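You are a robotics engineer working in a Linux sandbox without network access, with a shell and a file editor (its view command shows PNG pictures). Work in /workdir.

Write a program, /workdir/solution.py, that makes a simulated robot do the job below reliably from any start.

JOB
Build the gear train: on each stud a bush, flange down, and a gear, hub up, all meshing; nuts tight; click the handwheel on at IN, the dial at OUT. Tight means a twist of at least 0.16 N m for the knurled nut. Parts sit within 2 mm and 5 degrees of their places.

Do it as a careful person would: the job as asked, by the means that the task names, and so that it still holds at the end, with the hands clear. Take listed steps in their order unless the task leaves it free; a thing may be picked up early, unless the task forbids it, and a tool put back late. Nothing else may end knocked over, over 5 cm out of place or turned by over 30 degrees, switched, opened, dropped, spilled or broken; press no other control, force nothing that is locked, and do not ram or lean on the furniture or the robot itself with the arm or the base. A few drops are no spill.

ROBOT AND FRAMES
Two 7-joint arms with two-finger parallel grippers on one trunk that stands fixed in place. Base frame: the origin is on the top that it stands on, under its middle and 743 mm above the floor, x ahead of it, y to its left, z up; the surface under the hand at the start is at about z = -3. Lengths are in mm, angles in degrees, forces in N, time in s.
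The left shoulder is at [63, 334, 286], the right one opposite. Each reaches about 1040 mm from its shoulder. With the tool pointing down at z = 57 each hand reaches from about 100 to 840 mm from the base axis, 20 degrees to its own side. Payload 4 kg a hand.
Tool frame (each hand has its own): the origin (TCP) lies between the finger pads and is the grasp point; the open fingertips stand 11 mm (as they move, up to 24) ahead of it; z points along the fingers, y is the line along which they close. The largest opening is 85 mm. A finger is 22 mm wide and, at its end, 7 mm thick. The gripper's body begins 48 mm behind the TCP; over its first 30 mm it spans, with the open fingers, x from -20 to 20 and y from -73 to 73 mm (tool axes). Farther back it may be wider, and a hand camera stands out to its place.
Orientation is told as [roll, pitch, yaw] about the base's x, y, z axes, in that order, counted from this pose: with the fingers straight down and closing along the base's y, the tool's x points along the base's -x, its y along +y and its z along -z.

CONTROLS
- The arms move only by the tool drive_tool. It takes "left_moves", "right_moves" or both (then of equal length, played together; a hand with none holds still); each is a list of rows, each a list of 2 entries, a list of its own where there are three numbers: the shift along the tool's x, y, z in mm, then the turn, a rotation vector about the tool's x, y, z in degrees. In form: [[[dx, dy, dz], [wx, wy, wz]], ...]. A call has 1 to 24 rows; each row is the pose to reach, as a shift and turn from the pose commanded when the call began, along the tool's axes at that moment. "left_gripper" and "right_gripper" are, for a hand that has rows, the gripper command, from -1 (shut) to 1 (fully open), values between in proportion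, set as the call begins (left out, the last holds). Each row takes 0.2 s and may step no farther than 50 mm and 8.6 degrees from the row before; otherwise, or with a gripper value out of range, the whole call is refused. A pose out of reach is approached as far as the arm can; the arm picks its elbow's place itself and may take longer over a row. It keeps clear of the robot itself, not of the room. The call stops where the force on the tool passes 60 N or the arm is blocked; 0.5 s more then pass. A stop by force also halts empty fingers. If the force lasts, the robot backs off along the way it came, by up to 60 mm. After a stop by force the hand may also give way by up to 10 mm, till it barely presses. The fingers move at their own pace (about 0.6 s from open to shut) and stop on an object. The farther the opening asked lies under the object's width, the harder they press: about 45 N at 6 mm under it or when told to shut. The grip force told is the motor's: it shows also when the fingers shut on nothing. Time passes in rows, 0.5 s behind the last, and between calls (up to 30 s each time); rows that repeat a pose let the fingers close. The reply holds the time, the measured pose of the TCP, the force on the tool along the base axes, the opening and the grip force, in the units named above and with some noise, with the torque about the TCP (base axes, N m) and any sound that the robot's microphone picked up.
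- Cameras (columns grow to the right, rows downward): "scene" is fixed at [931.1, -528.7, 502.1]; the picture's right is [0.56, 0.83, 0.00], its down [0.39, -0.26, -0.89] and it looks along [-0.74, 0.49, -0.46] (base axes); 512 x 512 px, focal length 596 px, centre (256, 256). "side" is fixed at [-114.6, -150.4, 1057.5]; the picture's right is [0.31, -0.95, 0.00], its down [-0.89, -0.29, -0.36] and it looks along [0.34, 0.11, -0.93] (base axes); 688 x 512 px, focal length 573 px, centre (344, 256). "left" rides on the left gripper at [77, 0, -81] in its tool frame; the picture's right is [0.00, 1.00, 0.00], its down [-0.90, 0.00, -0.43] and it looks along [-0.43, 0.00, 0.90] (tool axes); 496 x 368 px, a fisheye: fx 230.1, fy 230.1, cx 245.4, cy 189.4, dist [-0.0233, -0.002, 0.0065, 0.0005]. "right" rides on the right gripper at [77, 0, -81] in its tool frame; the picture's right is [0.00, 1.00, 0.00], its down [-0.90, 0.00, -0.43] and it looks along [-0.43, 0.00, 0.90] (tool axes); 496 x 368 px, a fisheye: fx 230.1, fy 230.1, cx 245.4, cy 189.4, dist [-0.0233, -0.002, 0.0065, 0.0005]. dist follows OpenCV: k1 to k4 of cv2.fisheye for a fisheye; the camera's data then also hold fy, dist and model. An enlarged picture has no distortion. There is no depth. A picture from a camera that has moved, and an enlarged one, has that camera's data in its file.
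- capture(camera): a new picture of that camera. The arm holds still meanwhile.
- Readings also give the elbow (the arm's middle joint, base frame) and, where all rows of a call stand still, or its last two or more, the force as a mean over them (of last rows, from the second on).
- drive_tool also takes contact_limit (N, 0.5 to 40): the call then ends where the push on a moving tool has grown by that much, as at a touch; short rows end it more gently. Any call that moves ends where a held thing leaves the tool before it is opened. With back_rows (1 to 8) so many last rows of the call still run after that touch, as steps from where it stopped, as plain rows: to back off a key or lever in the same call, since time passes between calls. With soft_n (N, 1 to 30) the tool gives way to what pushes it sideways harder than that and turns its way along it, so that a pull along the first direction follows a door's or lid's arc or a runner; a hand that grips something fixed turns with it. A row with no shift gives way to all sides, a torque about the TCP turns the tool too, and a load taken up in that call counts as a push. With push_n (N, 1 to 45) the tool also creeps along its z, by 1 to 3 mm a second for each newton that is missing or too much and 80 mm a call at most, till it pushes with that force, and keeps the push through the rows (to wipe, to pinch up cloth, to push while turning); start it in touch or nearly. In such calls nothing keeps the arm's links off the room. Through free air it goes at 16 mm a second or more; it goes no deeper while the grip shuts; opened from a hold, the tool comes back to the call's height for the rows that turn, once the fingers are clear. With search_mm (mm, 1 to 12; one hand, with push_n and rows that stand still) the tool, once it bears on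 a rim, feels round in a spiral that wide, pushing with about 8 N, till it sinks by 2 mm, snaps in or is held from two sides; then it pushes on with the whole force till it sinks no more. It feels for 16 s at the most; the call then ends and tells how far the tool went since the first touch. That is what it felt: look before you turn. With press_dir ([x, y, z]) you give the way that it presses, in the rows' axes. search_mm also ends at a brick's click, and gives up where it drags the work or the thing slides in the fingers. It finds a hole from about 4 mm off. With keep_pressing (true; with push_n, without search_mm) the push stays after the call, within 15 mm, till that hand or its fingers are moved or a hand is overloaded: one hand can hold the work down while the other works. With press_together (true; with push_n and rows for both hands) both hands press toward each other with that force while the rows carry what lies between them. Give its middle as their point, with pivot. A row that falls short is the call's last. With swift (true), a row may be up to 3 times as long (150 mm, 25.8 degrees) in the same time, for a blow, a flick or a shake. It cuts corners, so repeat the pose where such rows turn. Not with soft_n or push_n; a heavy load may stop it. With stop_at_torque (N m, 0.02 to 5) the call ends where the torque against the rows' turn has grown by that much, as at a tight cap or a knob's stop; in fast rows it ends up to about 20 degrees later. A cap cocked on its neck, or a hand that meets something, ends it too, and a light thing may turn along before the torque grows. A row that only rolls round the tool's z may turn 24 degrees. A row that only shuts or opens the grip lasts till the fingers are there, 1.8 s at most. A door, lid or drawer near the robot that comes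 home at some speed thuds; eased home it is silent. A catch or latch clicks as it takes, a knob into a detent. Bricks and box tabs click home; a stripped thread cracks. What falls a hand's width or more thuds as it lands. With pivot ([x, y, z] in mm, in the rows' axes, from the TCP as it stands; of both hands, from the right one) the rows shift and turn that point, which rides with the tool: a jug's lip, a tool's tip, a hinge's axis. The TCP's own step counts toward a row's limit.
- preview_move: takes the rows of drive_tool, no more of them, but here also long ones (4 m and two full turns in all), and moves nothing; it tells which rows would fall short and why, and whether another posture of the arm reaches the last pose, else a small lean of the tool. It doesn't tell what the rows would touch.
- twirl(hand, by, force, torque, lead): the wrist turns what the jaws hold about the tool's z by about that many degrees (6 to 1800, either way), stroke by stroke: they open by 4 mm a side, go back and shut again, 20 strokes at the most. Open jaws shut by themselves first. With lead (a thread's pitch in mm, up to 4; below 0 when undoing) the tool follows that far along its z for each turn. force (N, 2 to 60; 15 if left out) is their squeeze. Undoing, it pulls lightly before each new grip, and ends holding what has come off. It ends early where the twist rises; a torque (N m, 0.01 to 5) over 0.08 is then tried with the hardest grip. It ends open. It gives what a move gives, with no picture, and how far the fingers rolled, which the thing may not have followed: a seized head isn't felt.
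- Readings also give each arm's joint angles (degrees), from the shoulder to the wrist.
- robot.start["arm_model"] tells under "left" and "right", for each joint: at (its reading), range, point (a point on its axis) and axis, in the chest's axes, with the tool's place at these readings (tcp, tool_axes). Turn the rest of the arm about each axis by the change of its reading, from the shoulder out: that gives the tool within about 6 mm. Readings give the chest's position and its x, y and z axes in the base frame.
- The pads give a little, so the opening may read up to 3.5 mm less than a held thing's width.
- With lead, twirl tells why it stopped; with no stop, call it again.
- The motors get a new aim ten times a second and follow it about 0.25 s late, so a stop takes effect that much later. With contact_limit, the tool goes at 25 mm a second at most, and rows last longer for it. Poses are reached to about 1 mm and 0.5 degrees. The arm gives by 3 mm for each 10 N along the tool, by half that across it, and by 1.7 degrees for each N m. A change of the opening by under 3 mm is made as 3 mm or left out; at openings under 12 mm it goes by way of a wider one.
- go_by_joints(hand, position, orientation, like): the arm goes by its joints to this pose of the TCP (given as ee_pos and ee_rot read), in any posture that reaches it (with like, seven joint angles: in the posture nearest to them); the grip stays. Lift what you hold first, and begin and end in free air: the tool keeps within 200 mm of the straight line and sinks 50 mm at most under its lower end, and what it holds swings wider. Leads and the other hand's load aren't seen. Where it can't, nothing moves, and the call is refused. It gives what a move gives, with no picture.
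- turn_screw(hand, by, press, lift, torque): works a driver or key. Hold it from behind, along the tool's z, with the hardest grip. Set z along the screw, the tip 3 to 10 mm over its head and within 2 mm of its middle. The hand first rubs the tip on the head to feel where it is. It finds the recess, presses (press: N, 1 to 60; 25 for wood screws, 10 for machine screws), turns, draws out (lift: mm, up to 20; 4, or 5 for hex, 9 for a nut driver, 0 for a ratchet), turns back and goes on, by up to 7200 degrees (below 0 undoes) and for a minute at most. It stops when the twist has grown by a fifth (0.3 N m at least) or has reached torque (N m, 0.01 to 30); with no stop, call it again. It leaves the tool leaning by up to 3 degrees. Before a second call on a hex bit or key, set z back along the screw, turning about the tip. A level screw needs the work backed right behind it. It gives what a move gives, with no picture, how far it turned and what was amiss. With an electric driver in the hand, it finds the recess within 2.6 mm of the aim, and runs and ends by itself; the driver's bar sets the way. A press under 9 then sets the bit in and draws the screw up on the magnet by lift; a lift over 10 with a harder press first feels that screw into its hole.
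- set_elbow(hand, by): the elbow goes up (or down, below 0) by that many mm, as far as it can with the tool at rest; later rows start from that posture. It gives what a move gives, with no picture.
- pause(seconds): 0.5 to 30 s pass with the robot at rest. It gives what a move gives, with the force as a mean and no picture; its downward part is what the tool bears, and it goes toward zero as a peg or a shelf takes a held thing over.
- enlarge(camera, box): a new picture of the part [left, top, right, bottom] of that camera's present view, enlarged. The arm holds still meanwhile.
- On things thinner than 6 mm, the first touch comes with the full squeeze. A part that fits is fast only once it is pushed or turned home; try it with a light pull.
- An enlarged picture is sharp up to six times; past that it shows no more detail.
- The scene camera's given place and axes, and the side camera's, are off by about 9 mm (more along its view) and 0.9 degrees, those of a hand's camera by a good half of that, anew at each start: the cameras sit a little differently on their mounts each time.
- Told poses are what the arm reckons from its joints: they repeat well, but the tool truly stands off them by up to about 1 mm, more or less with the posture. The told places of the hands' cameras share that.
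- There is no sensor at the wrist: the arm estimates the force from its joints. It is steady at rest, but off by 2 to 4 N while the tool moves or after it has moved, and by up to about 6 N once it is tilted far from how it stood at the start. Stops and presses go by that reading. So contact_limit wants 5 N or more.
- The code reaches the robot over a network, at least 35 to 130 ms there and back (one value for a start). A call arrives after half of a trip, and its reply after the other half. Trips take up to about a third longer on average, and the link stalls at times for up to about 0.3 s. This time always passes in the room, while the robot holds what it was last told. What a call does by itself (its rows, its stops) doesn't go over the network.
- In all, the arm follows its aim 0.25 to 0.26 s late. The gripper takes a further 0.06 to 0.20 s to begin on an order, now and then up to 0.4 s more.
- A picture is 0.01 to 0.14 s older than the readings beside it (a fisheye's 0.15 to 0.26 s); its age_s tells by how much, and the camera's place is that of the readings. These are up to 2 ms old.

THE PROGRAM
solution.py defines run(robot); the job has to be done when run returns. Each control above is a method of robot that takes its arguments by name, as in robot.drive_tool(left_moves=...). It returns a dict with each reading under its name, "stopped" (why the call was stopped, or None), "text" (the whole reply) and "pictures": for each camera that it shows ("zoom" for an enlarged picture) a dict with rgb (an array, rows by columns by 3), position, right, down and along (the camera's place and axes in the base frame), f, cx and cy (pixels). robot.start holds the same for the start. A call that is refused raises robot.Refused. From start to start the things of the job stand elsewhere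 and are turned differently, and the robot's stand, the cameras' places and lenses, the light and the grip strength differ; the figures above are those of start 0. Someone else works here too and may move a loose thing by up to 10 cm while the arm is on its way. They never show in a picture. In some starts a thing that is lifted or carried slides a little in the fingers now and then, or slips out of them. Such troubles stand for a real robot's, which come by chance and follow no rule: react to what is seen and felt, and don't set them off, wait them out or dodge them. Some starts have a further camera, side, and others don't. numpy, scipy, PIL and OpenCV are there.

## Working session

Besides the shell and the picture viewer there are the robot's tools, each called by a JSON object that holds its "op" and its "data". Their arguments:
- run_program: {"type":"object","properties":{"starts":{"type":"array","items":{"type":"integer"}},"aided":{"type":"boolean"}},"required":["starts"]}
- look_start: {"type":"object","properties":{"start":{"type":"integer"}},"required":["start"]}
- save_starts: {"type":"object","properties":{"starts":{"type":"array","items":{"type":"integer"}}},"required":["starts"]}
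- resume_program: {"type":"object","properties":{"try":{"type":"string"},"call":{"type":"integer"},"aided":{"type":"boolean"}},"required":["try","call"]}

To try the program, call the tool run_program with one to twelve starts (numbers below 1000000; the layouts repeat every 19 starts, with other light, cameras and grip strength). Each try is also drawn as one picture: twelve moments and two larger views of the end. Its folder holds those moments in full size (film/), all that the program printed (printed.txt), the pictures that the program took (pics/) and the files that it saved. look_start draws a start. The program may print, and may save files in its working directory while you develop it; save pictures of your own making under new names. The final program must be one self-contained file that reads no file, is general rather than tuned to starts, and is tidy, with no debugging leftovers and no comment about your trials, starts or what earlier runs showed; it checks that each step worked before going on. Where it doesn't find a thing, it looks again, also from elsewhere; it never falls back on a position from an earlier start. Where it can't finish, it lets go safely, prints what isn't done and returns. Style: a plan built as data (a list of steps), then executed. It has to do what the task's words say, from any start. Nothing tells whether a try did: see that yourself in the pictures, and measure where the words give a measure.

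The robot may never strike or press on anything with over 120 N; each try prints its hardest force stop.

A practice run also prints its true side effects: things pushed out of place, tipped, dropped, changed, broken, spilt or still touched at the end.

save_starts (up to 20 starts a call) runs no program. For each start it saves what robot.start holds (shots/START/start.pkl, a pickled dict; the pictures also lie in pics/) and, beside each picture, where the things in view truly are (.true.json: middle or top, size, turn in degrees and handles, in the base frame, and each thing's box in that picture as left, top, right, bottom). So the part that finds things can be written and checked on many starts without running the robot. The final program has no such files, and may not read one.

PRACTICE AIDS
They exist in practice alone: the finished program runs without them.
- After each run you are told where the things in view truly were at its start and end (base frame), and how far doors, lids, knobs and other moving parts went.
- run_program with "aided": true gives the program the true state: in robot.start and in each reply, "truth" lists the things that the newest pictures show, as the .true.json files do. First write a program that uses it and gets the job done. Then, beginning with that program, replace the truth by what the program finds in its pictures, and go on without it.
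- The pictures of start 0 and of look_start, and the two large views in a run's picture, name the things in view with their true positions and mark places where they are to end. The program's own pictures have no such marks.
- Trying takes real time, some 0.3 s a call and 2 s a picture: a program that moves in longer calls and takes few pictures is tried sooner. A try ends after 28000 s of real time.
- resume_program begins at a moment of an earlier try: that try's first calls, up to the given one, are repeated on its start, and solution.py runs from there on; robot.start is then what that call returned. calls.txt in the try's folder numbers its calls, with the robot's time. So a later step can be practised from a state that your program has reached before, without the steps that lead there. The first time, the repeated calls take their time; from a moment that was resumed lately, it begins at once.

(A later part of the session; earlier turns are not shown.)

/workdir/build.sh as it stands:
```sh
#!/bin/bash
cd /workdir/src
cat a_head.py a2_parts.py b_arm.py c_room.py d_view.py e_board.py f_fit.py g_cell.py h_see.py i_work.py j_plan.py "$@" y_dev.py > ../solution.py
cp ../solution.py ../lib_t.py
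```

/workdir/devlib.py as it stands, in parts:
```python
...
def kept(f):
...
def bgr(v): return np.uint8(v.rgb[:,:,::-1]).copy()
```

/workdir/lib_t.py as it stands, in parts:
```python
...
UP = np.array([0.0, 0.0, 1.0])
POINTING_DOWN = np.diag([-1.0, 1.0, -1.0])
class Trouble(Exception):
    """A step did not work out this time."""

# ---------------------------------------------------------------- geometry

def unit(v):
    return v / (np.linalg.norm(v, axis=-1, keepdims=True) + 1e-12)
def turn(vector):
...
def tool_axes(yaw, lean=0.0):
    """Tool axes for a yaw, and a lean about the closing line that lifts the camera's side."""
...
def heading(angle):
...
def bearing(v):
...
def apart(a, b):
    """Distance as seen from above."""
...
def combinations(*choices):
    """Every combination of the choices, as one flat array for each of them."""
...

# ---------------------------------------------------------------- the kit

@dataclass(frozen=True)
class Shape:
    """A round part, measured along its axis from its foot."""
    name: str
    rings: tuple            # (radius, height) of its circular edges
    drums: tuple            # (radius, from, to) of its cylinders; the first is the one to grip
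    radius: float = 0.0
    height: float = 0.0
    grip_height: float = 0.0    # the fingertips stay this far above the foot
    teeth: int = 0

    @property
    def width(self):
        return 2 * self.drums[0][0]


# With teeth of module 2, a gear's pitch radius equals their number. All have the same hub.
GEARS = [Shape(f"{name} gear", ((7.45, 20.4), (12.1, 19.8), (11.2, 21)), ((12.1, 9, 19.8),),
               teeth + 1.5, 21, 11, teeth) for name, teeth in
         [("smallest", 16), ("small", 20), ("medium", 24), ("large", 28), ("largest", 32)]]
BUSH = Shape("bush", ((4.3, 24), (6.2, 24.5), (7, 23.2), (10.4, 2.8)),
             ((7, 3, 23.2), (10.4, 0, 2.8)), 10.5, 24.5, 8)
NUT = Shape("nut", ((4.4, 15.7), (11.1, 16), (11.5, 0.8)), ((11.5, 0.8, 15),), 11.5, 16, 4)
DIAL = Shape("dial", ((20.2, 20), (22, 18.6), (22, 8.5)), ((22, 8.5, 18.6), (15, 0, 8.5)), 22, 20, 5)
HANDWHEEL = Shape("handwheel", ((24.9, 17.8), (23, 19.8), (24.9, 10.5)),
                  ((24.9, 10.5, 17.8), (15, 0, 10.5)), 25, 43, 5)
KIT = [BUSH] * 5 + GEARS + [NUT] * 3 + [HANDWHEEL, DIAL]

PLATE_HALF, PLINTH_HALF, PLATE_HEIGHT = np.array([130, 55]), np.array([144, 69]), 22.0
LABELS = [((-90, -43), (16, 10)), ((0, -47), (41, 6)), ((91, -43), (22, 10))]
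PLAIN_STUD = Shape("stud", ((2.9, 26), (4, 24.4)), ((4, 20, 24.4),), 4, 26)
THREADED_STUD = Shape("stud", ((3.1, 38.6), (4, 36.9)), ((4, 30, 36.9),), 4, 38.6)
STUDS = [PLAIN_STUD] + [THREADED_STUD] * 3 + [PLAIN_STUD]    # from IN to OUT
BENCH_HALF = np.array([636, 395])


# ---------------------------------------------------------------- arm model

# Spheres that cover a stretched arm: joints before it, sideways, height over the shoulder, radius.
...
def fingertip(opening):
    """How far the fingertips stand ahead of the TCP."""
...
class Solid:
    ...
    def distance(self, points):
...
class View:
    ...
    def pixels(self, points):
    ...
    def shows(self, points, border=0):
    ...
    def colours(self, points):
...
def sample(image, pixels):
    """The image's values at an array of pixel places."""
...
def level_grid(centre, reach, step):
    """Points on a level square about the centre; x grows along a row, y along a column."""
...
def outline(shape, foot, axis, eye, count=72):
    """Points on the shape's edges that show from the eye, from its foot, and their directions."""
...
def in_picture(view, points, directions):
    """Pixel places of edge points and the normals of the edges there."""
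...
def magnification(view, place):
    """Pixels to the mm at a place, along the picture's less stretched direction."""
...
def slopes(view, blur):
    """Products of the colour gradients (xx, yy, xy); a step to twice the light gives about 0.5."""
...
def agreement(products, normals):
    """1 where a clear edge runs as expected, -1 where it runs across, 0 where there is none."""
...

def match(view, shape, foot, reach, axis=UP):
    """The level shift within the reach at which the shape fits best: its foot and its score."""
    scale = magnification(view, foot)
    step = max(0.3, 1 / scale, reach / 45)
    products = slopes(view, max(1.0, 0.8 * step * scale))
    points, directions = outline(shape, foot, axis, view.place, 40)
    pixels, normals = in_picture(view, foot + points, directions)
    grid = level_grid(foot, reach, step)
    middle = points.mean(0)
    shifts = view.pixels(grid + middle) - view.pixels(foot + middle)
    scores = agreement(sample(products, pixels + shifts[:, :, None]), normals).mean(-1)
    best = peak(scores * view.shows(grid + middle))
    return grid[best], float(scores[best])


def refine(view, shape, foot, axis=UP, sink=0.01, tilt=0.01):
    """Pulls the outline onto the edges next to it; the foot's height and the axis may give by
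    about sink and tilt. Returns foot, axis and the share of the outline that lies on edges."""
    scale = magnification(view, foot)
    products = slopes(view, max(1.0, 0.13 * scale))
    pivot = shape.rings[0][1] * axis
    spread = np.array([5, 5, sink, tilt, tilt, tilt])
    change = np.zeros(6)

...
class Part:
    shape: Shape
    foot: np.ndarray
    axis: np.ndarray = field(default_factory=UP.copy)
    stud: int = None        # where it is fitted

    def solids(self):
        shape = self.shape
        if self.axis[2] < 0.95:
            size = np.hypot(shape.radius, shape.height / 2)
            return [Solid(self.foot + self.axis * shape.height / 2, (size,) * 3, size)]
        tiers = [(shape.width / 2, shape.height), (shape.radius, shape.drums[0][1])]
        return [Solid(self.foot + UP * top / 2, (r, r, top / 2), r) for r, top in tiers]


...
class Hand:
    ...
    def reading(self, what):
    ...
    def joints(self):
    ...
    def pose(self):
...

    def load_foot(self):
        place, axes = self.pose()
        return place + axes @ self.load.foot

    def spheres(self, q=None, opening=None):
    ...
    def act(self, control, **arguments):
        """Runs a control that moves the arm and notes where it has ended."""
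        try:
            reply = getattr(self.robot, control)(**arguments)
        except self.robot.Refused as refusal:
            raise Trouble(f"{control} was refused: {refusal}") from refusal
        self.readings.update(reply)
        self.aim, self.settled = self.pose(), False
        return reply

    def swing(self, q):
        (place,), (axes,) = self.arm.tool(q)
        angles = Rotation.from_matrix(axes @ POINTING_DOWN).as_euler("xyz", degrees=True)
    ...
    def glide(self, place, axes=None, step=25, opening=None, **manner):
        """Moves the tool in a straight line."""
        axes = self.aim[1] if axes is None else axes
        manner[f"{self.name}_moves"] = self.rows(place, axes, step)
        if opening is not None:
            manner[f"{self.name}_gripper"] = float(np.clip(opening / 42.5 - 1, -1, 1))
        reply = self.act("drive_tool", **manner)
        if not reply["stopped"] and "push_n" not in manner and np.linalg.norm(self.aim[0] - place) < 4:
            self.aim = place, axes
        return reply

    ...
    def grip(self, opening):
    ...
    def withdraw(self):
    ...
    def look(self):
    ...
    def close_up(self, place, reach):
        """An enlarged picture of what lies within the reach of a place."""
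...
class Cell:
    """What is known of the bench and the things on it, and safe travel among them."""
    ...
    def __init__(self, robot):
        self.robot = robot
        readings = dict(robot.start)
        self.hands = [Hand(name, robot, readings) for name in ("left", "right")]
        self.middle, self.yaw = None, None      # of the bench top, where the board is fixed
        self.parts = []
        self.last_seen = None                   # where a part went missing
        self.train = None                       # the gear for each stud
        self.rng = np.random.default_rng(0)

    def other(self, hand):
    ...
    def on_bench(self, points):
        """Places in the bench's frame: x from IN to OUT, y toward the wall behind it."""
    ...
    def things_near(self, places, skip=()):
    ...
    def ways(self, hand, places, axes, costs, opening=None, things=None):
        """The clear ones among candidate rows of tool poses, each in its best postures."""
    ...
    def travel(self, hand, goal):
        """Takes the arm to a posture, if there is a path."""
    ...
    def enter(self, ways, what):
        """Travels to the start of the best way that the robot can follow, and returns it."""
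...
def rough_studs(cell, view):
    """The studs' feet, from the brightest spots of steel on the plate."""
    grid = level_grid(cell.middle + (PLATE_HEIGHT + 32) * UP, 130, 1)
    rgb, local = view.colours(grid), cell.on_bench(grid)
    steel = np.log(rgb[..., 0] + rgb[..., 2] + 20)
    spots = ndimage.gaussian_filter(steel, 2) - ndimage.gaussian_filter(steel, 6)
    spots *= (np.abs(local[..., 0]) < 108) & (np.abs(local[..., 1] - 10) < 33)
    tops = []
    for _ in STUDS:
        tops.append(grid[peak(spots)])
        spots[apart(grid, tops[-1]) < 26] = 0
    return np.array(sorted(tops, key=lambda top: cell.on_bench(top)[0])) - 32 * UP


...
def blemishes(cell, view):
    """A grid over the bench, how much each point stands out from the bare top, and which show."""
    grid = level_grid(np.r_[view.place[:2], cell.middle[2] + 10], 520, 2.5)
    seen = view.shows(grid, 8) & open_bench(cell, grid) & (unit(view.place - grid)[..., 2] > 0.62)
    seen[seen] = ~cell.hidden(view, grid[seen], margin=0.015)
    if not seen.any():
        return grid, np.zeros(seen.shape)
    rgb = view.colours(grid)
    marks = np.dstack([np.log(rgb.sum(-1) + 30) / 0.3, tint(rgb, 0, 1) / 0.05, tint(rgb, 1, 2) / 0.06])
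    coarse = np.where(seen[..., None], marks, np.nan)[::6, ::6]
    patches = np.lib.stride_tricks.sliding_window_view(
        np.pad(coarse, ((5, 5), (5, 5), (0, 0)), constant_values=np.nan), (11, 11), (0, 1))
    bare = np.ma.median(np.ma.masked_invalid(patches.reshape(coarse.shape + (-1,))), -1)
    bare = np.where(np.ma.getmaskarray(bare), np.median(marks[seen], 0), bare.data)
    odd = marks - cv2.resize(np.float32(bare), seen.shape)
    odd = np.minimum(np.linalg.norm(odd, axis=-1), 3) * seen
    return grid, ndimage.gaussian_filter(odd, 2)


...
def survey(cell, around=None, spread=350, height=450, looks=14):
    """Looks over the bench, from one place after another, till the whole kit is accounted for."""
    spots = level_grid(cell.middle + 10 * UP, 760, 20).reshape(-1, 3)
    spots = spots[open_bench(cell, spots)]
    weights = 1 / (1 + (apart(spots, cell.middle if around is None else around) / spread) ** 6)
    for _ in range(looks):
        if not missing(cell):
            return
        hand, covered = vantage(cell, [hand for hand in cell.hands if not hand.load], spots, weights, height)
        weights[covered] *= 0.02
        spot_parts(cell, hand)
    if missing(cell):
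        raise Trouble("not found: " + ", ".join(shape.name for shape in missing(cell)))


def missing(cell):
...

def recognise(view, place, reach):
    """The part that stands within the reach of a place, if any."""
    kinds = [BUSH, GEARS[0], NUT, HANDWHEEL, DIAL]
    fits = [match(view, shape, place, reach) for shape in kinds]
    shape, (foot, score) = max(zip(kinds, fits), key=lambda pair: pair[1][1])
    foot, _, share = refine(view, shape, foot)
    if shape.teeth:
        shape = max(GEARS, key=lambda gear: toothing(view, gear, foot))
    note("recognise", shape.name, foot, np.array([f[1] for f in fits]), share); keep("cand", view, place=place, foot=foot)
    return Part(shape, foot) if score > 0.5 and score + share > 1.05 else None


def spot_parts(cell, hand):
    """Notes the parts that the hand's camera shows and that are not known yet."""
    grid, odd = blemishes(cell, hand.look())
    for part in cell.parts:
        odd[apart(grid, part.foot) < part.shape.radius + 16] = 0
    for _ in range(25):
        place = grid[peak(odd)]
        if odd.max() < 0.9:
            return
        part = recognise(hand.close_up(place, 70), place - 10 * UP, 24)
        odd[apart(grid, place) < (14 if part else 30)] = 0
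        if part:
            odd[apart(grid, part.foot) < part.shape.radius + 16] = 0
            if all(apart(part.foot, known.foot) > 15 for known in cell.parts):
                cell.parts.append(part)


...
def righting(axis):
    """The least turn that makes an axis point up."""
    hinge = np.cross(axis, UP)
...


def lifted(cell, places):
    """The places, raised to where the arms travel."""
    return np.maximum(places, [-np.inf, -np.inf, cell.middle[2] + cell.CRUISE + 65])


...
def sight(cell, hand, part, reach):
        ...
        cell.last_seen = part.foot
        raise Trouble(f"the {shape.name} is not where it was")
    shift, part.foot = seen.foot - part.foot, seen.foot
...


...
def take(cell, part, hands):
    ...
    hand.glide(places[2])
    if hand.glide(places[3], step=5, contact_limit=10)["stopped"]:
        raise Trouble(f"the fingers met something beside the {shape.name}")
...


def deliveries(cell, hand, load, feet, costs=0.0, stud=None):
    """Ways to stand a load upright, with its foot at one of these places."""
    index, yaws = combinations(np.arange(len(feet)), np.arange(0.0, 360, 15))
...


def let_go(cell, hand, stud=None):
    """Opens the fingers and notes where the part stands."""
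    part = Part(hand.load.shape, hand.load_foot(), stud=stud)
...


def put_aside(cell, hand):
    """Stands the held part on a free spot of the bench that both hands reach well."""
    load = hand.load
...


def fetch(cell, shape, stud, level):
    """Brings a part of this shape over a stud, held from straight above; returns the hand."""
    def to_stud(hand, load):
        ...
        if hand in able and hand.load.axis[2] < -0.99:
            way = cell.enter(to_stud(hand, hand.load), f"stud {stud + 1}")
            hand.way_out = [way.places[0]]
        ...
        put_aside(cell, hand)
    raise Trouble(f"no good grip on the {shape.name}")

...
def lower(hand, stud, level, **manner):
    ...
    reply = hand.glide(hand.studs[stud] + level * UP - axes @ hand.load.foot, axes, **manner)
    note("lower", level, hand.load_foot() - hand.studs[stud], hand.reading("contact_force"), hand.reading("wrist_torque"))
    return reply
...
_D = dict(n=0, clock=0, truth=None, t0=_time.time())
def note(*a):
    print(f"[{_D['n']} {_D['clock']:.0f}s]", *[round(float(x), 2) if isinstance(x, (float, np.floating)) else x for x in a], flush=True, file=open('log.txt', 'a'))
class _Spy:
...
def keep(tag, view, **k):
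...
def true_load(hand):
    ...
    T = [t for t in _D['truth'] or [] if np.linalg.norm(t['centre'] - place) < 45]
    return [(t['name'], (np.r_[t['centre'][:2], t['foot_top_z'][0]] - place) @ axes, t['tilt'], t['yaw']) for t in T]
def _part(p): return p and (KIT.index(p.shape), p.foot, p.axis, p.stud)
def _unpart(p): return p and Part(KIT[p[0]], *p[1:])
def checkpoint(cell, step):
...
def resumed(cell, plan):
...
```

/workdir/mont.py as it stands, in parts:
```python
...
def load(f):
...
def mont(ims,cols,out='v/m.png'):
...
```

View /workdir/v/m.png

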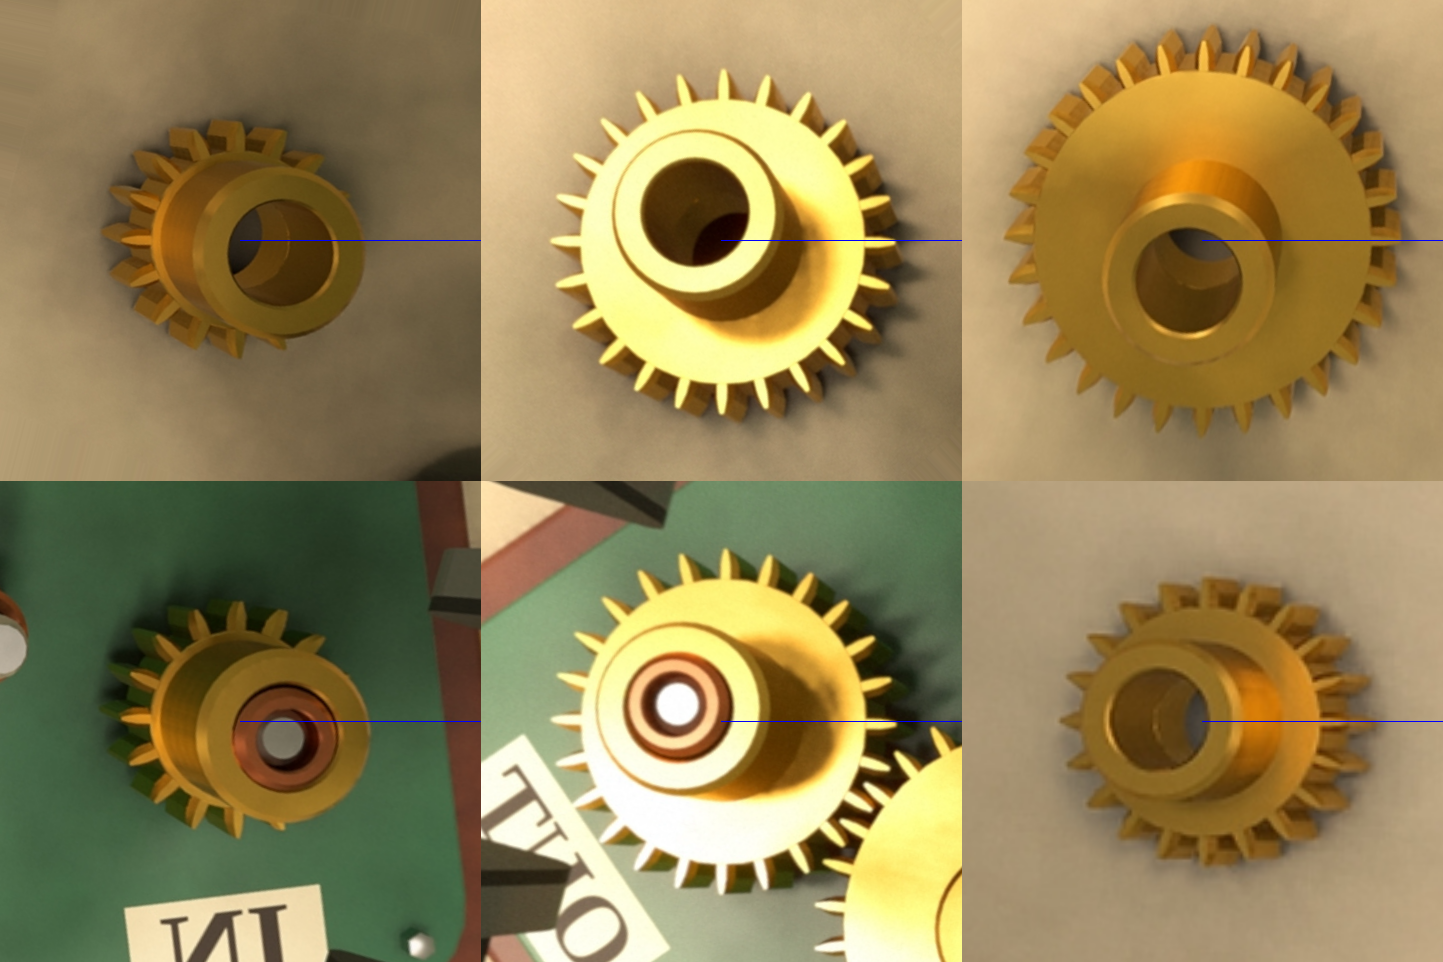

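```bash
cd /workdir && cp -r src src_v1 && python - <<'E'
def edit(p,*pairs):
    s=open(p).read()
    for a,b in pairs:
        assert a in s,(p,a)
        s=s.replace(a,b)
    open(p,'w').write(s)
open('src/a2_parts.py','w').write('''# ---------------------------------------------------------------- the kit

@dataclass(frozen=True)
class Shape:
    """A round part, measured along its axis from its foot. Levels are heights over the plate."""
    name: str
    rings: tuple                # (radius, height) of its circular edges
    drums: tuple                # (radius, from, to) of its cylinders; the first is the one to grip
    radius: float
    height: float
    grip_height: float = 0.0    # the fingertips stay this far above the foot
    caught: float = 0.0         # with its foot under this level, it has passed the rim it goes over
    home: float = 0.0           # the level of its foot in the finished train
    teeth: int = 0

    @property
    def width(self):
        return 2 * self.drums[0][0]


# With teeth of module 2, a gear's pitch radius equals their number. All have the same hub.
GEARS = [Shape(f"{name} gear", ((7.45, 20.4), (12.1, 19.8), (11.2, 21)), ((12.1, 9, 19.8),),
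               teeth + 1.5, 21, grip_height=10.5, caught=22, home=2.8, teeth=teeth)
         for name, teeth in zip(("smallest", "small", "medium", "large", "largest"), range(16, 33, 4))]
BUSH = Shape("bush", ((4.3, 24), (6.2, 24.5), (7, 23.2), (10.4, 2.8)), ((7, 3, 23.2), (10.4, 0, 2.8)),
             10.5, 24.5, grip_height=8, caught=18, home=0)
NUT = Shape("nut", ((4.4, 15.7), (11.1, 16), (11.5, 0.8)), ((11.5, 0.8, 15),),
            11.5, 16, grip_height=4, caught=34, home=24.5)
HANDWHEEL = Shape("handwheel", ((24.9, 17.8), (23, 19.8), (24.9, 10.5)), ((24.9, 10.5, 17.8), (15, 0, 10.5)),
                  25, 43, grip_height=5, caught=21.5, home=18.2)
DIAL = Shape("dial", ((20.2, 20), (22, 18.6), (22, 8.5)), ((22, 8.5, 18.6), (15, 0, 8.5)),
             22, 20, grip_height=5, caught=21.5, home=18.2)
KIT = [BUSH] * 5 + GEARS + [NUT] * 3 + [HANDWHEEL, DIAL]
KNOB, KNOB_CIRCLE = Shape("knob", ((2.6, 43), (4, 40.5)), ((4, 30, 40.5),), 4, 43), 19
WHEEL_FACE = 20     # height of the flat top of the handwheel and of the dial
THREAD_PITCH, NUT_TORQUE = 1.25, 0.3

PLATE_HALF, PLINTH_HALF, PLATE_HEIGHT = np.array([130, 55]), np.array([144, 69]), 24.0
LABELS = [((-90, -43), (16, 10)), ((0, -47), (41, 6)), ((91, -43), (22, 10))]
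PLAIN_STUD = Shape("stud", ((2.9, 24), (4, 22.4)), ((4, 18, 22.4),), 4, 24)
THREADED_STUD = Shape("stud", ((3.1, 36.6), (4, 34.9)), ((4, 28, 34.9),), 4, 36.6)
STUDS = [PLAIN_STUD] + [THREADED_STUD] * 3 + [PLAIN_STUD]    # from IN to OUT
BENCH_HALF = np.array([636, 395])


''')
s=open('src/f_fit.py').read()
a,b=s.index('def match('),s.index('def refine(')
s=s[:a]+'''def best_foot(view, shape, feet, axis=UP, blur=0.2):
    """The one among these feet at which the shape fits the picture best, and its score."""
    feet = feet.reshape(-1, 3)
    middle = feet.mean(0)
    products = slopes(view, max(1.0, blur * magnification(view, middle)))
    points, directions = outline(shape, middle, axis, view.place, 40)
    normals = in_picture(view, middle + points, directions)[1]
    scores = agreement(sample(products, view.pixels(feet[:, None] + points)), normals).mean(1)
    best = np.argmax(scores * view.shows(feet + points.mean(0)))
    return feet[best], float(scores[best])


def match(view, shape, foot, reach, axis=UP):
    """Fits the shape by a level shift within the reach."""
    step = max(0.3, 1 / magnification(view, foot), reach / 40)
    return best_foot(view, shape, level_grid(foot, reach, step), axis, 0.8 * step)


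def match_along(view, shape, foot, axis, low, high):
    """Fits the shape by a shift along its axis, with a little play across the line of sight."""
    along, aside = combinations(np.arange(low, high, 0.25), np.arange(-1.6, 1.7, 0.2))
    across = unit(np.cross(axis, view.place - foot))
    return best_foot(view, shape, foot + np.c_[along] * axis + np.c_[aside] * across, axis)


'''+s[b:]
open('src/f_fit.py','w').write(s)
edit('src/h_see.py',('PLATE_HEIGHT + 32','PLATE_HEIGHT + 30'),('- 32 * UP','- 30 * UP'),
('''    if missing(cell):
        raise Trouble("not found: " + ", ".join(shape.name for shape in missing(cell)))
''',''),
('''    """A grid over the bench, how much each point stands out from the bare top, and which show."""''','''    """A grid over the bench, and how much each point stands out from the bare top (-1: unseen)."""'''),
('return grid, np.zeros(seen.shape)','return grid, np.full(seen.shape, -1.0)'),
('return grid, ndimage.gaussian_filter(odd, 2)','return grid, np.where(seen, ndimage.gaussian_filter(odd, 2), -1)'),
('''    for part in cell.parts:
        odd[apart(grid, part.foot) < part.shape.radius + 16] = 0
''','''    for part in list(cell.parts):
        there = apart(grid, part.foot) < part.shape.radius + 16
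        if there.any() and 0 <= odd[there].min() and odd[there].max() < 0.6:
            cell.parts.remove(part)
        odd[there] = 0
'''),
('''Notes the parts that the hand's camera shows and that are not known yet.''','''Notes the parts that the hand's camera shows, and forgets those that are gone.'''),
('''def recognise(view''','''def find_mark(view, shape, foot):
    """The direction of a gear's tooth or of the handwheel's knob."""
    if shape is HANDWHEEL:
        return unit(best_foot(view, KNOB, foot + KNOB_CIRCLE * heading(np.arange(360)), blur=0.6)[0] - foot)
    if not shape.teeth:
        return np.zeros(3)
    angles = np.linspace(0, 360, 24 * shape.teeth, endpoint=False)
    tips = np.log(view.colours(foot + 9 * UP + (shape.teeth + 0.8) * heading(angles)) + 25)
    edges = np.linalg.norm(np.roll(tips, 1, 0) - np.roll(tips, -1, 0), axis=1)
    edges /= ndimage.uniform_filter1d(edges, 48, mode="wrap") + 0.03
    return heading(np.angle(edges @ np.exp(1j * shape.teeth * np.radians(angles)), deg=True) / shape.teeth)


def recognise(view'''))
edit('src/a_head.py',('''

# ---------------------------------------------------------------- geometry''','''

class Dropped(Trouble):
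    """The held part has left the fingers."""

    def __init__(self, part):
        super().__init__(f"the {part.shape.name} is not in the fingers any more")
        self.part = part


# ---------------------------------------------------------------- geometry'''))
edit('src/g_cell.py',('''    stud: int = None        # where it is fitted
''','''    mark: np.ndarray = field(default_factory=lambda: np.zeros(3))   # toward a tooth or the knob
    stud: int = None                                                # where it is fitted

    def carried(self, place, axes):
        return Part(self.shape, place + axes @ self.foot, axes @ self.axis, axes @ self.mark)
'''),
('''    def load_foot(self):
        place, axes = self.pose()
        return place + axes @ self.load.foot
''','''    def held(self):
        return self.load.carried(*self.pose())

    def hold(self, part):
        place, axes = self.pose()
        self.load = part.carried(-place @ axes, axes.T)

    def level(self):
        """How high the held part's foot is above the plate."""
        return self.held().foot[2] - self.studs[0, 2]
'''),
('''        self.aim, self.settled = self.pose(), False
''','''        self.aim, self.settled = self.pose(), False
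        if self.load and ("left the tool" in str(reply["stopped"]) or self.width() < 0.4 * self.load.shape.width):
            part, self.load = self.held(), None
            raise Dropped(part)
'''),
('''        axes = self.aim[1] if axes is None else axes
''','''        start, axes = self.aim[0], self.aim[1] if axes is None else axes
'''),
('''        if not reply["stopped"] and "push_n" not in manner and np.linalg.norm(self.aim[0] - place) < 4:
            self.aim = place, axes
''','''        if not reply["stopped"] and "push_n" not in manner:
            self.aim = place, axes
        elif "on the row's line" in str(reply["stopped"]):
            line = unit(place - start)
            self.aim = start + line * (line @ (self.aim[0] - start)), axes
'''))
E
cat > src/i_work.py <<'E'
# ---------------------------------------------------------------- taking and putting down

def righting(axis):
    """The least turn that makes an axis point up."""
    hinge = np.cross(axis, UP)
    return turn(unit(hinge) * np.degrees(np.arctan2(np.linalg.norm(hinge), axis[2])))


def lifted(cell, places):
    """The places, raised to where the arms travel."""
    return np.maximum(places, [-np.inf, -np.inf, cell.middle[2] + cell.CRUISE + 65])


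def grips(cell, part, hands):
    """Ways to a part: from free air, by way of a look, to the grip."""
    shape = part.shape
    yaws, leans = combinations(np.arange(0, 360, 15), [0, 15, -15, 30, -30, 45, 60] if part.stud is None else [0])
    axes = tool_axes(yaws, leans)
    edge = -np.clip(0.3 * leans, -6, 6)
    height = shape.grip_height + (11 - np.abs(edge)) * np.abs(heading(leans)[:, 1])
    tip = part.foot + height[:, None] * part.axis - edge[:, None] * axes[:, :, 0]
    places = tip[:, None] - (fingertip(shape.width) + np.c_[[120, 55, 25, 0]]) * axes[:, None, :, 2]
    places[:, 0] = lifted(cell, places[:, 0])
    things = cell.things_near(part.foot, [other for other in cell.parts if apart(other.foot, part.foot) < 6])
    costs = 250 * (leans != 0) + 2 * np.abs(leans) + cell.whim(len(yaws))
    return [way for hand in cell.hands
            for way in cell.ways(hand, places, axes, costs + 250 * (hand not in hands), shape.width + 20, things)]


def sight(cell, hand, part):
    """Looks at a part again and tells how far it is from where it was thought to be."""
    shape = part.shape
    view = hand.close_up(part.foot + 12 * UP, shape.radius + 22)
    if part.stud is None:
        seen = recognise(view, part.foot, 14)
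    else:
        foot, score = match_along(view, shape, hand.studs[part.stud], UP, shape.home - 3, 42)
        seen = Part(shape, foot) if score > 0.3 else None
        note("on stud", shape.name, foot - hand.studs[part.stud], score, true_at(foot)); keep("done", view, foot=foot, name=shape.name, stud=hand.studs[part.stud])
    if not seen or seen.shape is not shape:
        cell.parts.remove(part)
        cell.last_seen = part.foot
        raise Trouble(f"the {shape.name} is not where it was")
    shift, part.foot, part.mark = seen.foot - part.foot, seen.foot, find_mark(view, shape, seen.foot)
    return shift


def grasp(cell, part, hands):
    """Grips a part; if that can be, with one of these hands and from straight above."""
    shape = part.shape
    way = cell.enter(grips(cell, part, hands), f"the {shape.name}")
    hand = way.hand
    note("take", shape.name, hand.name, part.foot, "lean", np.degrees(np.arcsin(way.axes[0, 2, 0])), way.cost)
    hand.glide(way.places[1], way.axes[1], opening=shape.width + 20)
    hand.way_out = [way.places[0]]
    places = way.places + sight(cell, hand, part)
    hand.way_out.insert(0, places[1])
    hand.glide(places[1])
    if hand.glide(places[3], step=5, contact_limit=10)["stopped"] and np.linalg.norm(hand.aim[0] - places[3]) > 2:
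        hand.withdraw()
        spot_parts(cell, hand)
        raise Trouble(f"the fingers met something on their way to the {shape.name}")
    hand.grip(0)
    cell.parts.remove(part)
    hand.hold(part)
    if part.stud is None:
        view = hand.close_up(part.foot + 14 * part.axis, shape.width / 2 + 16)
        foot, score = match(view, shape, part.foot, 5, part.axis)
        part.foot = refine(view, shape, foot, part.axis)[0]
        note("gripped", hand.width(), hand.load.foot, (part.foot - hand.pose()[0]) @ hand.pose()[1], score, "true", true_load(hand)); keep("grip", view, foot=part.foot, pose=hand.pose(), name=shape.name)
        hand.hold(part)
        if score < 0.3 or abs(hand.width() + 1 - shape.width) > 3.5:
            let_go(cell, hand, play=20)
            raise Trouble(f"the {shape.name} does not sit right in the fingers")
    return hand


def well_held(hand):
    """Measures how far the held part has slid, and tells whether the grip is still good."""
    part = hand.held()
    shape = part.shape
    view = hand.close_up(part.foot + 12 * part.axis, shape.width / 2 + 18)
    before = hand.held().foot
    part.foot, score = match_along(view, shape, before, part.axis, -12, 4)
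    note("held", hand.width(), "slid", (before - part.foot) @ hand.pose()[1], score, "true", true_load(hand)); keep("load", view, foot=before, axis=part.axis, pose=hand.pose(), name=shape.name)
    if score < 0.3:
        return False
    hand.load.foot = hand.load.foot + hand.load.axis * (part.axis @ (part.foot - before))
    return fingertip(shape.width) - hand.load.foot[2] + shape.drums[0][2] > 6


def deliveries(cell, hand, load, feet, costs=0.0):
    """Ways to stand a load upright, with its foot at one of these places."""
    index, yaws = combinations(np.arange(len(feet)), np.arange(0.0, 360, 15))
    axes = turn(yaws[:, None] * UP) @ righting(POINTING_DOWN @ load.axis) @ POINTING_DOWN
    places = (feet[index] - axes @ load.foot)[:, None] + np.c_[[60, 30, 0]] * UP
    places[:, 0] = lifted(cell, places[:, 0])
    things = cell.things_near(feet, [part for part in cell.parts if apart(part.foot, feet).min() < 6])
    costs = np.broadcast_to(costs, len(feet))[index] + cell.whim(len(yaws))
    return cell.ways(hand, places, axes, costs, load.shape.width + 12, things)


def let_go(cell, hand, stud=None, play=12):
    """Opens the fingers and notes where the part stands."""
    part, hand.load = hand.held(), None
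    part.stud = stud
    cell.parts.append(part)
    hand.grip(part.shape.width + play)
    return part


def put_aside(cell, hand):
    """Stands the held part on a free spot of the bench that both hands reach well."""
    shape = hand.load.shape
    spots = level_grid(np.r_[400, 0, cell.middle[2]], 240, 20).reshape(-1, 3)
    room = np.min([solid.distance(spots + 5 * UP) for solid in cell.things_near(spots)], 0)
    room = np.minimum(room, (BENCH_HALF - 40 - np.abs(cell.on_bench(spots)[:, :2])).min(1))
    costs = (np.max([np.abs(apart(spots, each.arm.shoulder) - 500) for each in cell.hands], 0)
             + 8 * (shape.radius + 50 - room).clip(0) + 5 * (220 - apart(spots, UP)).clip(0))
    best = np.argsort(costs + cell.whim(len(costs)))[:6]
    way = cell.enter(deliveries(cell, hand, hand.load, spots[best], costs[best]), f"put the {shape.name} down")
    hand.way_out = [way.places[0]]
    hand.glide(way.places[2] + 55 * UP, way.axes[2])
    hand.glide(way.places[2] - 3 * UP, step=2.5, contact_limit=7)
    note("put aside", hand.held().foot, true_load(hand))
    if hand.held().foot[2] > cell.middle[2] + 12:
        raise Trouble(f"something is in the way under the {shape.name}")
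    part = let_go(cell, hand, play=20)
    part.foot[2], part.axis = cell.middle[2], UP
    hand.way_out.insert(0, hand.aim[0] - 45 * hand.aim[1][:, 2])
    hand.withdraw()


def loose_part(cell, shape):
    """The loose part of this shape that is nearest to the board; it is looked for if need be."""
    def known():
        return [part for part in cell.parts if part.shape is shape and part.stud is None]

    if cell.last_seen is not None:
        survey(cell, cell.last_seen, 120, 300, 3)
        cell.last_seen = None
    if not known():
        survey(cell, height=350)
    if not known():
        raise Trouble(f"no {shape.name} is to be seen")
    return min(known(), key=lambda part: apart(part.foot, cell.middle))


def fetch(cell, shape, stud):
    """Brings a part of this shape over a stud, held from straight above; returns the hand."""
    def to_stud(hand, load):
        return deliveries(cell, hand, load, hand.studs[[stud]] + shape.home * UP)

    model = Part(shape, (fingertip(shape.width) + shape.grip_height) * UP, -UP)
    able = [hand for hand in cell.hands if to_stud(hand, model)]
    for _ in range(4):
        hand = next((hand for hand in cell.hands if hand.load), None)
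        if not hand:
            hand = grasp(cell, loose_part(cell, shape), able)
            hand.withdraw()
            if hand in able and hand.load.axis[2] < -0.99:
                hand.way_out = [cell.enter(to_stud(hand, hand.load), f"stud {stud + 1}").places[0]]
                lower(hand, stud, STUDS[stud].height + 14)
                if well_held(hand):
                    return hand
                hand.withdraw()
        put_aside(cell, hand)
    raise Trouble(f"no good grip on the {shape.name}")


# ---------------------------------------------------------------- fitting

def lower(hand, stud, level, offset=0.0, **manner):
    """Moves the held part, upright, to a level on a stud's axis."""
    axes = righting(hand.aim[1] @ hand.load.axis) @ hand.aim[1]
    hand.glide(hand.studs[stud] + offset + level * UP - axes @ hand.load.foot, axes, **manner)
    note("lower", level, (hand.held().foot - hand.studs[stud]) @ axes * [1, 1, -1], hand.reading("contact_force") @ axes) if "contact_limit" in manner else None


def line_up_teeth(cell, hand, stud):
    """Turns the held gear so that its teeth stand over the gaps of the gear before it."""
    before, gear = cell.fitted(cell.train[stud - 1], stud - 1), hand.held()
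    line = bearing(hand.studs[stud] - hand.studs[stud - 1])
    phase = sum(part.shape.teeth * (bearing(part.mark) - line) for part in (before, gear))
    hand.glide(hand.aim[0], turn(UP * (180 - phase % 360) / gear.shape.teeth) @ hand.aim[1])


def start_on(cell, shape, stud):
    """Fetches a part and feels it over the rim that it has to pass; returns the hand."""
    hand, offset = fetch(cell, shape, stud), 0.0
    if shape.teeth and stud:
        line_up_teeth(cell, hand, stud)
    lower(hand, stud, STUDS[stud].height + 5, step=4)
    for reach in (2.5, 4, None):
        lower(hand, stud, shape.home - 2, offset, step=1.5, contact_limit=14 if shape.teeth else 10)
        if hand.level() < shape.caught:
            return hand
        if reach:
            hand.glide(hand.aim[0], push_n=14, search_mm=reach)
            offset = (hand.held().foot - hand.studs[stud]) * [0.6, 0.6, 0]
    raise Trouble(f"the {shape.name} does not go over stud {stud + 1}")


def press(hand, travel, force=48):
    """Pushes down, harder and harder, till something snaps, the force is borne or the tool has
    gone so far. Tells whether it snapped."""
    floor, idle = hand.pose()[0][2] - travel, hand.reading("contact_force")[2]
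    for _ in range(30):
        lacking = force + idle - hand.reading("contact_force")[2]
        reply = hand.glide(hand.aim[0] - np.clip(0.3 * lacking, 1.5, 4) * UP, step=2.1)
        snapped = any(sound in str(reply.get("heard")) for sound in ("snap", "click"))
        borne = hand.reading("contact_force")[2] > force + idle - 3
        _D.setdefault("press", []).append(f"{hand.pose()[0][2] - floor - travel:.1f}:{hand.reading('contact_force')[2] - idle:.0f}")
        if snapped or borne or reply["stopped"] or hand.pose()[0][2] < floor:
            break
    hand.glide(np.r_[hand.aim[0][:2], hand.pose()[0][2]])
    note("press", *_D.pop("press"), hand.load and hand.level(), true_load(hand))
    return snapped


def seat_bush(cell, hand, stud):
    if hand.level() > BUSH.home + 1.2:
        press(hand, hand.level() - BUSH.home + 6)
    return hand.level() < BUSH.home + 3


def mesh_gear(cell, hand, stud):
    """Pushes the gear home on its bush; teeth that meet are lifted and turned past each other."""
    shape = hand.load.shape
    for _ in range(4):
        press(hand, hand.level() - shape.home + 6)
        if hand.level() < shape.home + 2.5:
            return True
        hand.glide(hand.aim[0] + 3 * UP)
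        hand.glide(hand.aim[0], turn(UP * 140 / shape.teeth) @ hand.aim[1])
    return False


def tighten_nut(cell, hand, stud):
    """Spins the nut down its thread till the twist rises to the torque."""
    nut = let_go(cell, hand, stud)
    nut.foot[:2] = hand.studs[stud, :2]
    hand.glide(nut.foot + (fingertip(NUT.width) + NUT.grip_height) * UP, step=2)
    for _ in range(5):
        reply = hand.act("twirl", hand=hand.name, by=1800, torque=NUT_TORQUE, lead=THREAD_PITCH)
        nut.foot[2] = max(nut.foot[2] - THREAD_PITCH * reply.get("fingers rolled", 0) / 360,
                          hand.studs[stud, 2] + NUT.home)
        note("twirl", hand.pose()[0] - nut.foot, nut.foot[2] - hand.studs[0, 2], hand.joints()[6], true_load(hand))
        if reply["stopped"]:
            probe(hand, stud)
            return "rose to the torque" in reply["stopped"]
        hand.glide(nut.foot + (fingertip(NUT.width) + NUT.grip_height) * UP,
                   righting(-hand.aim[1][:, 2]) @ hand.aim[1])
    return False


def click_on(cell, hand, stud):
    """Pushes a wheel till it clicks; if the grip gives first, the shut fingers press on its face."""
    if press(hand, 5):
        return True
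    wheel = let_go(cell, hand, stud)
    over = hand.studs[stud] - 2 * wheel.mark + (wheel.shape.home + WHEEL_FACE + fingertip(0)) * UP
    twist = (bearing(wheel.mark) - bearing(hand.aim[1][:, 0]) + 90) % 180 - 90 if wheel.mark.any() else 0
    hand.glide(over + 30 * UP)
    hand.glide(over + 30 * UP, turn(twist * UP) @ hand.aim[1], opening=0)
    hand.glide(over - 2 * UP, step=2, contact_limit=8)
    return press(hand, 5, 54) or hand.pose()[0][2] < over[2] + 1.5


def fit(cell, shape, stud, drive_home):
    """Puts a part on its stud, or grips it there again, drives it home and looks at it."""
    shape = shape or cell.train[stud]
    part = cell.fitted(shape, stud)
    hand = grasp(cell, part, cell.hands) if part else start_on(cell, shape, stud)
    felt_home = drive_home(cell, hand, stud)
    part = let_go(cell, hand, stud) if hand.load else cell.fitted(shape, stud)
    hand.glide(hand.aim[0] + 40 * UP)
    hand.grip(shape.width + 30)
    sight(cell, hand, part)
    hand.withdraw()
    if not felt_home or part.foot[2] > hand.studs[stud, 2] + shape.home + 3.5:
        raise Trouble(f"the {shape.name} is not home yet")


E
cat > src/j_plan.py <<'E'
# ---------------------------------------------------------------- the plan

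@dataclass
class Step:
    what: str
    action: callable
    arguments: tuple = ()
    attempts: int = 8


PLAN = [
    Step("find the board", find_board, attempts=4),
    Step("measure the studs with the left hand", measure_studs, (0,), attempts=4),
    Step("measure the studs with the right hand", measure_studs, (1,), attempts=4),
    Step("choose a gear for each stud", choose_gears, attempts=1),
    Step("look for the parts", survey),
    *(Step(f"bush on stud {stud + 1}", fit, (BUSH, stud, seat_bush)) for stud in range(5)),
    *(Step(f"gear in mesh on stud {stud + 1}", fit, (None, stud, mesh_gear)) for stud in range(5)),
    *(Step(f"nut tight on stud {stud + 1}", fit, (NUT, stud, tighten_nut)) for stud in (1, 2, 3)),
    Step("handwheel clicked on at IN", fit, (HANDWHEEL, 0, click_on)),
    Step("dial clicked on at OUT", fit, (DIAL, 4, click_on)),
]


def carry_out(cell, step):
    """Tries a step till it has worked or its attempts are used up."""
    for cell.attempt in range(step.attempts):
        try:
            for hand in cell.hands:
                hand.withdraw()
            checkpoint(cell, step)
            step.action(cell, *step.arguments)
            return True
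        except Trouble as trouble:
            print(f"{step.what}: {trouble}")
            note("TROUBLE", step.what, trouble)
            if isinstance(trouble, Dropped):
                note("dropped at", trouble.part.foot, cell.on_bench(trouble.part.foot))
                cell.expect_below(trouble.part)
    return False


def run(robot):
    cell = Cell(robot)
    left = list(itertools.dropwhile(lambda step: carry_out(cell, step), resumed(cell, PLAN)))
    print("Not done: " + "; ".join(step.what for step in left) if left else "The gear train is built.")
E
cat > ed.py <<'E'
def edit(p,*pairs):
    p='/workdir/src/'+p; s=open(p).read()
    for a,b in pairs:
        assert a in s,(p,a)
        s=s.replace(a,b)
    open(p,'w').write(s)
E
python - <<'E'
from ed import edit
edit('g_cell.py',('''        self.rng = np.random.default_rng(0)
''','''        self.attempt = 0                        # at the present step
        self.rng = np.random.default_rng(0)

    def whim(self, count):
        """Chance costs, so that another attempt goes about it in another way."""
        return self.rng.uniform(0, 25 * self.attempt, count)

    def fitted(self, shape, stud):
        return next((part for part in self.parts if part.shape is shape and part.stud == stud), None)

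    def expect_below(self, part):
        """Notes where a part that has left the fingers is to be looked for first."""
        spans = apart(self.hands[0].studs, part.foot)
        part.axis = UP
        if spans.min() < 5 and part.foot[2] < self.middle[2] + 80:
            part.stud = int(spans.argmin())
        else:
            part.foot[2] = self.middle[2] + PLATE_HEIGHT * (np.abs(self.on_bench(part.foot)[:2]) < PLINTH_HALF).all()
        self.parts.append(part)
'''))
edit('y_dev.py',('''def _part(p)''','''def true_at(foot): return [(t["name"][-9:], t["centre"], t["tilt"]) for t in _D["truth"] or [] if apart(t["centre"], foot) < 12]
PROBE = True
def probe(hand, stud):
    if not PROBE or not _D['truth'] or stud != 2: return
    hand.look(); hand.grip(0); o = []
    for k in range(14):
        o.append(f"{hand.reading('wrist_torque')[2]:.2f}/{bearing(hand.pose()[1][:, 0]):.1f}/{[t[3] for t in true_load(hand) if 'nut' in t[0]]}")
        hand.glide(hand.aim[0], turn(-UP * (.5 if k < 8 else 4)) @ hand.aim[1])
    note('probe', *o); hand.grip(35)
def _part(p)'''),("p.foot, p.axis, p.stud)","p.foot, p.axis, p.mark, p.stud)"),("return [(t['name'], (np","return [(t['name'][-9:], (np"),
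("print(f\"[{_D['n']} {_D['clock']:.0f}s]\", *[round(float(x), 2) if isinstance(x, (float, np.floating)) else x for x in a]","print(f\"[{_D['n']} {_D['clock']:.0f}s]\", *[round(float(x), 2) if isinstance(x, (float, np.floating)) else str(x).replace('array', '') for x in a]"))
E
./build.sh && cat > t_along.py <<'E'
from devlib import *
import lib_t
from lib_t import *
import glob,time
S={s.name:s for s in KIT}
for f in sorted(glob.glob('runs/00[89]_*/done*.pkl')):
    d=kept(f);s=S[d['name']];t=time.time();foot,sc=match_along(d['view'],s,d['stud']+2*UP,UP,s.home-3,42)
    print(f[5:8],s.name,foot-d['stud']-2*UP,round(sc,2),[t['foot_top_z'][0]-17.7 for t in d['truth'] if apart(t['centre'],foot)<8 and t['name'].endswith(s.name[-3:])],round(time.time()-t,2))
ims=[]
for f in sorted(glob.glob('runs/00[89]_*/[cd]*.pkl')):
    d=kept(f);T=[t for t in d['truth'] if t['name']=='handwheel' and apart(t['centre'],d['foot'])<8]
    if T:
        v=d['view'];foot=refine(v,HANDWHEEL,match(v,HANDWHEEL,np.r_[d['foot'][:2],T[0]['foot_top_z'][0]],6)[0])[0]
        m=find_mark(v,HANDWHEEL,foot);print(bearing(m),T[0]['yaw'])
        im=bgr(v)
        for p in v.pixels(foot+19*m+outline(KNOB,foot,UP,v.place,20)[0]): cv2.circle(im,tuple(np.int32(p)),1,(0,255,0))
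        ims.append(im)
mont(ims[1:5],4)
E
python t_along.py
```

```text
008 bush [ 0.01 -0.2  -0.25] 0.94 [0.3000000000000007] 0.05
008 bush [ 0.01 -0.2  -0.  ] 0.73 [0.3000000000000007] 0.04
008 bush [0.05 0.19 0.  ] 0.67 [0.3000000000000007] 0.04
008 bush [0.26 0.3  0.5 ] 0.68 [0.3000000000000007] 0.04
008 bush [0.  0.  0.5] 0.86 [0.3000000000000007] 0.04
008 smallest gear [ 0.39 -0.08 17.55] 0.6 [13.3] 0.03
008 large gear [ 0.15 -0.13 14.3 ] 0.67 [15.3] 0.03
008 small gear [ 0.21 -0.34 12.05] 0.79 [12.3] 0.03
008 largest gear [ 0.11 -0.17 17.8 ] 0.74 [18.3] 0.03
008 medium gear [-0.18  0.57 17.55] 0.84 [13.3] 0.03
008 nut [ 1.22 -0.69 29.5 ] 0.54 [36.3] 0.02
008 nut [ 0.61 -0.51 32.75] 0.76 [33.3] 0.02
008 nut [ 0.96 -1.28 35.25] 0.67 [38.3] 0.02
008 handwheel [ 0.59 -0.13 16.95] 0.69 [18.3] 0.02
008 dial [ 0.22 -0.33 18.7 ] 0.82 [18.3] 0.02
009 smallest gear [ 0.59 -0.11  3.3 ] 0.76 [3.3000000000000007] 0.03
009 large gear [0.2  0.03 3.05] 0.64 [3.3000000000000007] 0.03
009 small gear [ 0.46 -0.66  2.8 ] 0.61 [3.3000000000000007] 0.03
009 largest gear [ 0.33 -0.73  3.3 ] 0.65 [3.3000000000000007] 0.03
009 medium gear [-0.39  1.35  4.8 ] 0.91 [3.3000000000000007] 0.03
009 nut [ 0.   0.  23.5] 0.73 [24.3] 0.02
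009 nut [ 0.   0.  25.5] 0.87 [24.3] 0.02
009 nut [-0.11  0.38 26.  ] 0.77 [24.3] 0.02
009 handwheel [ 0.36 -0.17 17.7 ] 0.71 [18.3] 0.02
009 dial [ 0.    0.   18.95] 0.83 [18.3] 0.02
30.999999999999936 29.0
30.00000000000003 29.0
30.00000000000003 29.0
-57.00000000000007 62.0
30.00000000000003 29.0
30.999999999999936 29.0
30.00000000000003 29.0
```

View /workdir/v/m.png

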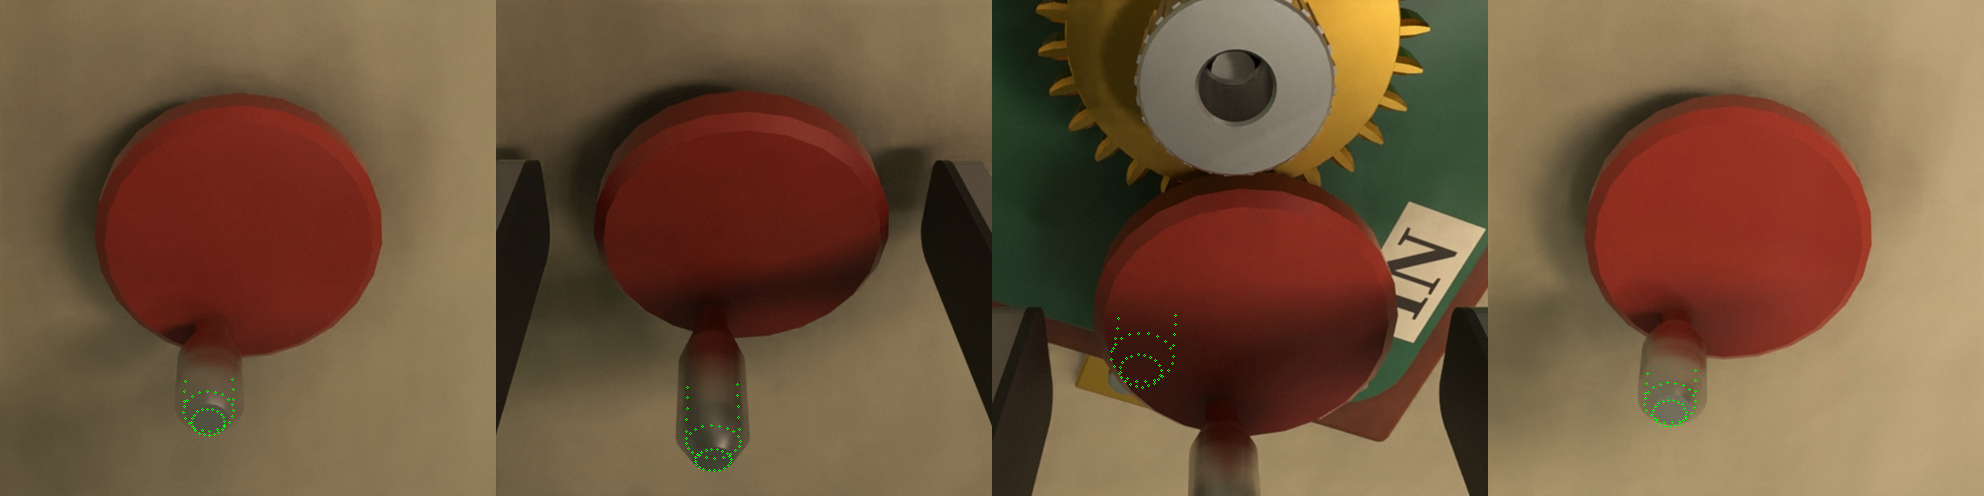

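```bash
cd /workdir && python - <<'E'
from ed import edit
edit('a2_parts.py',('((2.6, 43), (4, 40.5)), ((4, 30, 40.5),), 4, 43)','((2.5, 43), (5, 40)), ((5, 28, 40),), 5, 43)'))
edit('i_work.py',('hand.close_up(part.foot + 12 * UP, shape.radius + 22)','hand.close_up(part.foot + 0.6 * shape.height * UP, shape.radius + 22)'))
E
./build.sh
```

```text
(no output)
```

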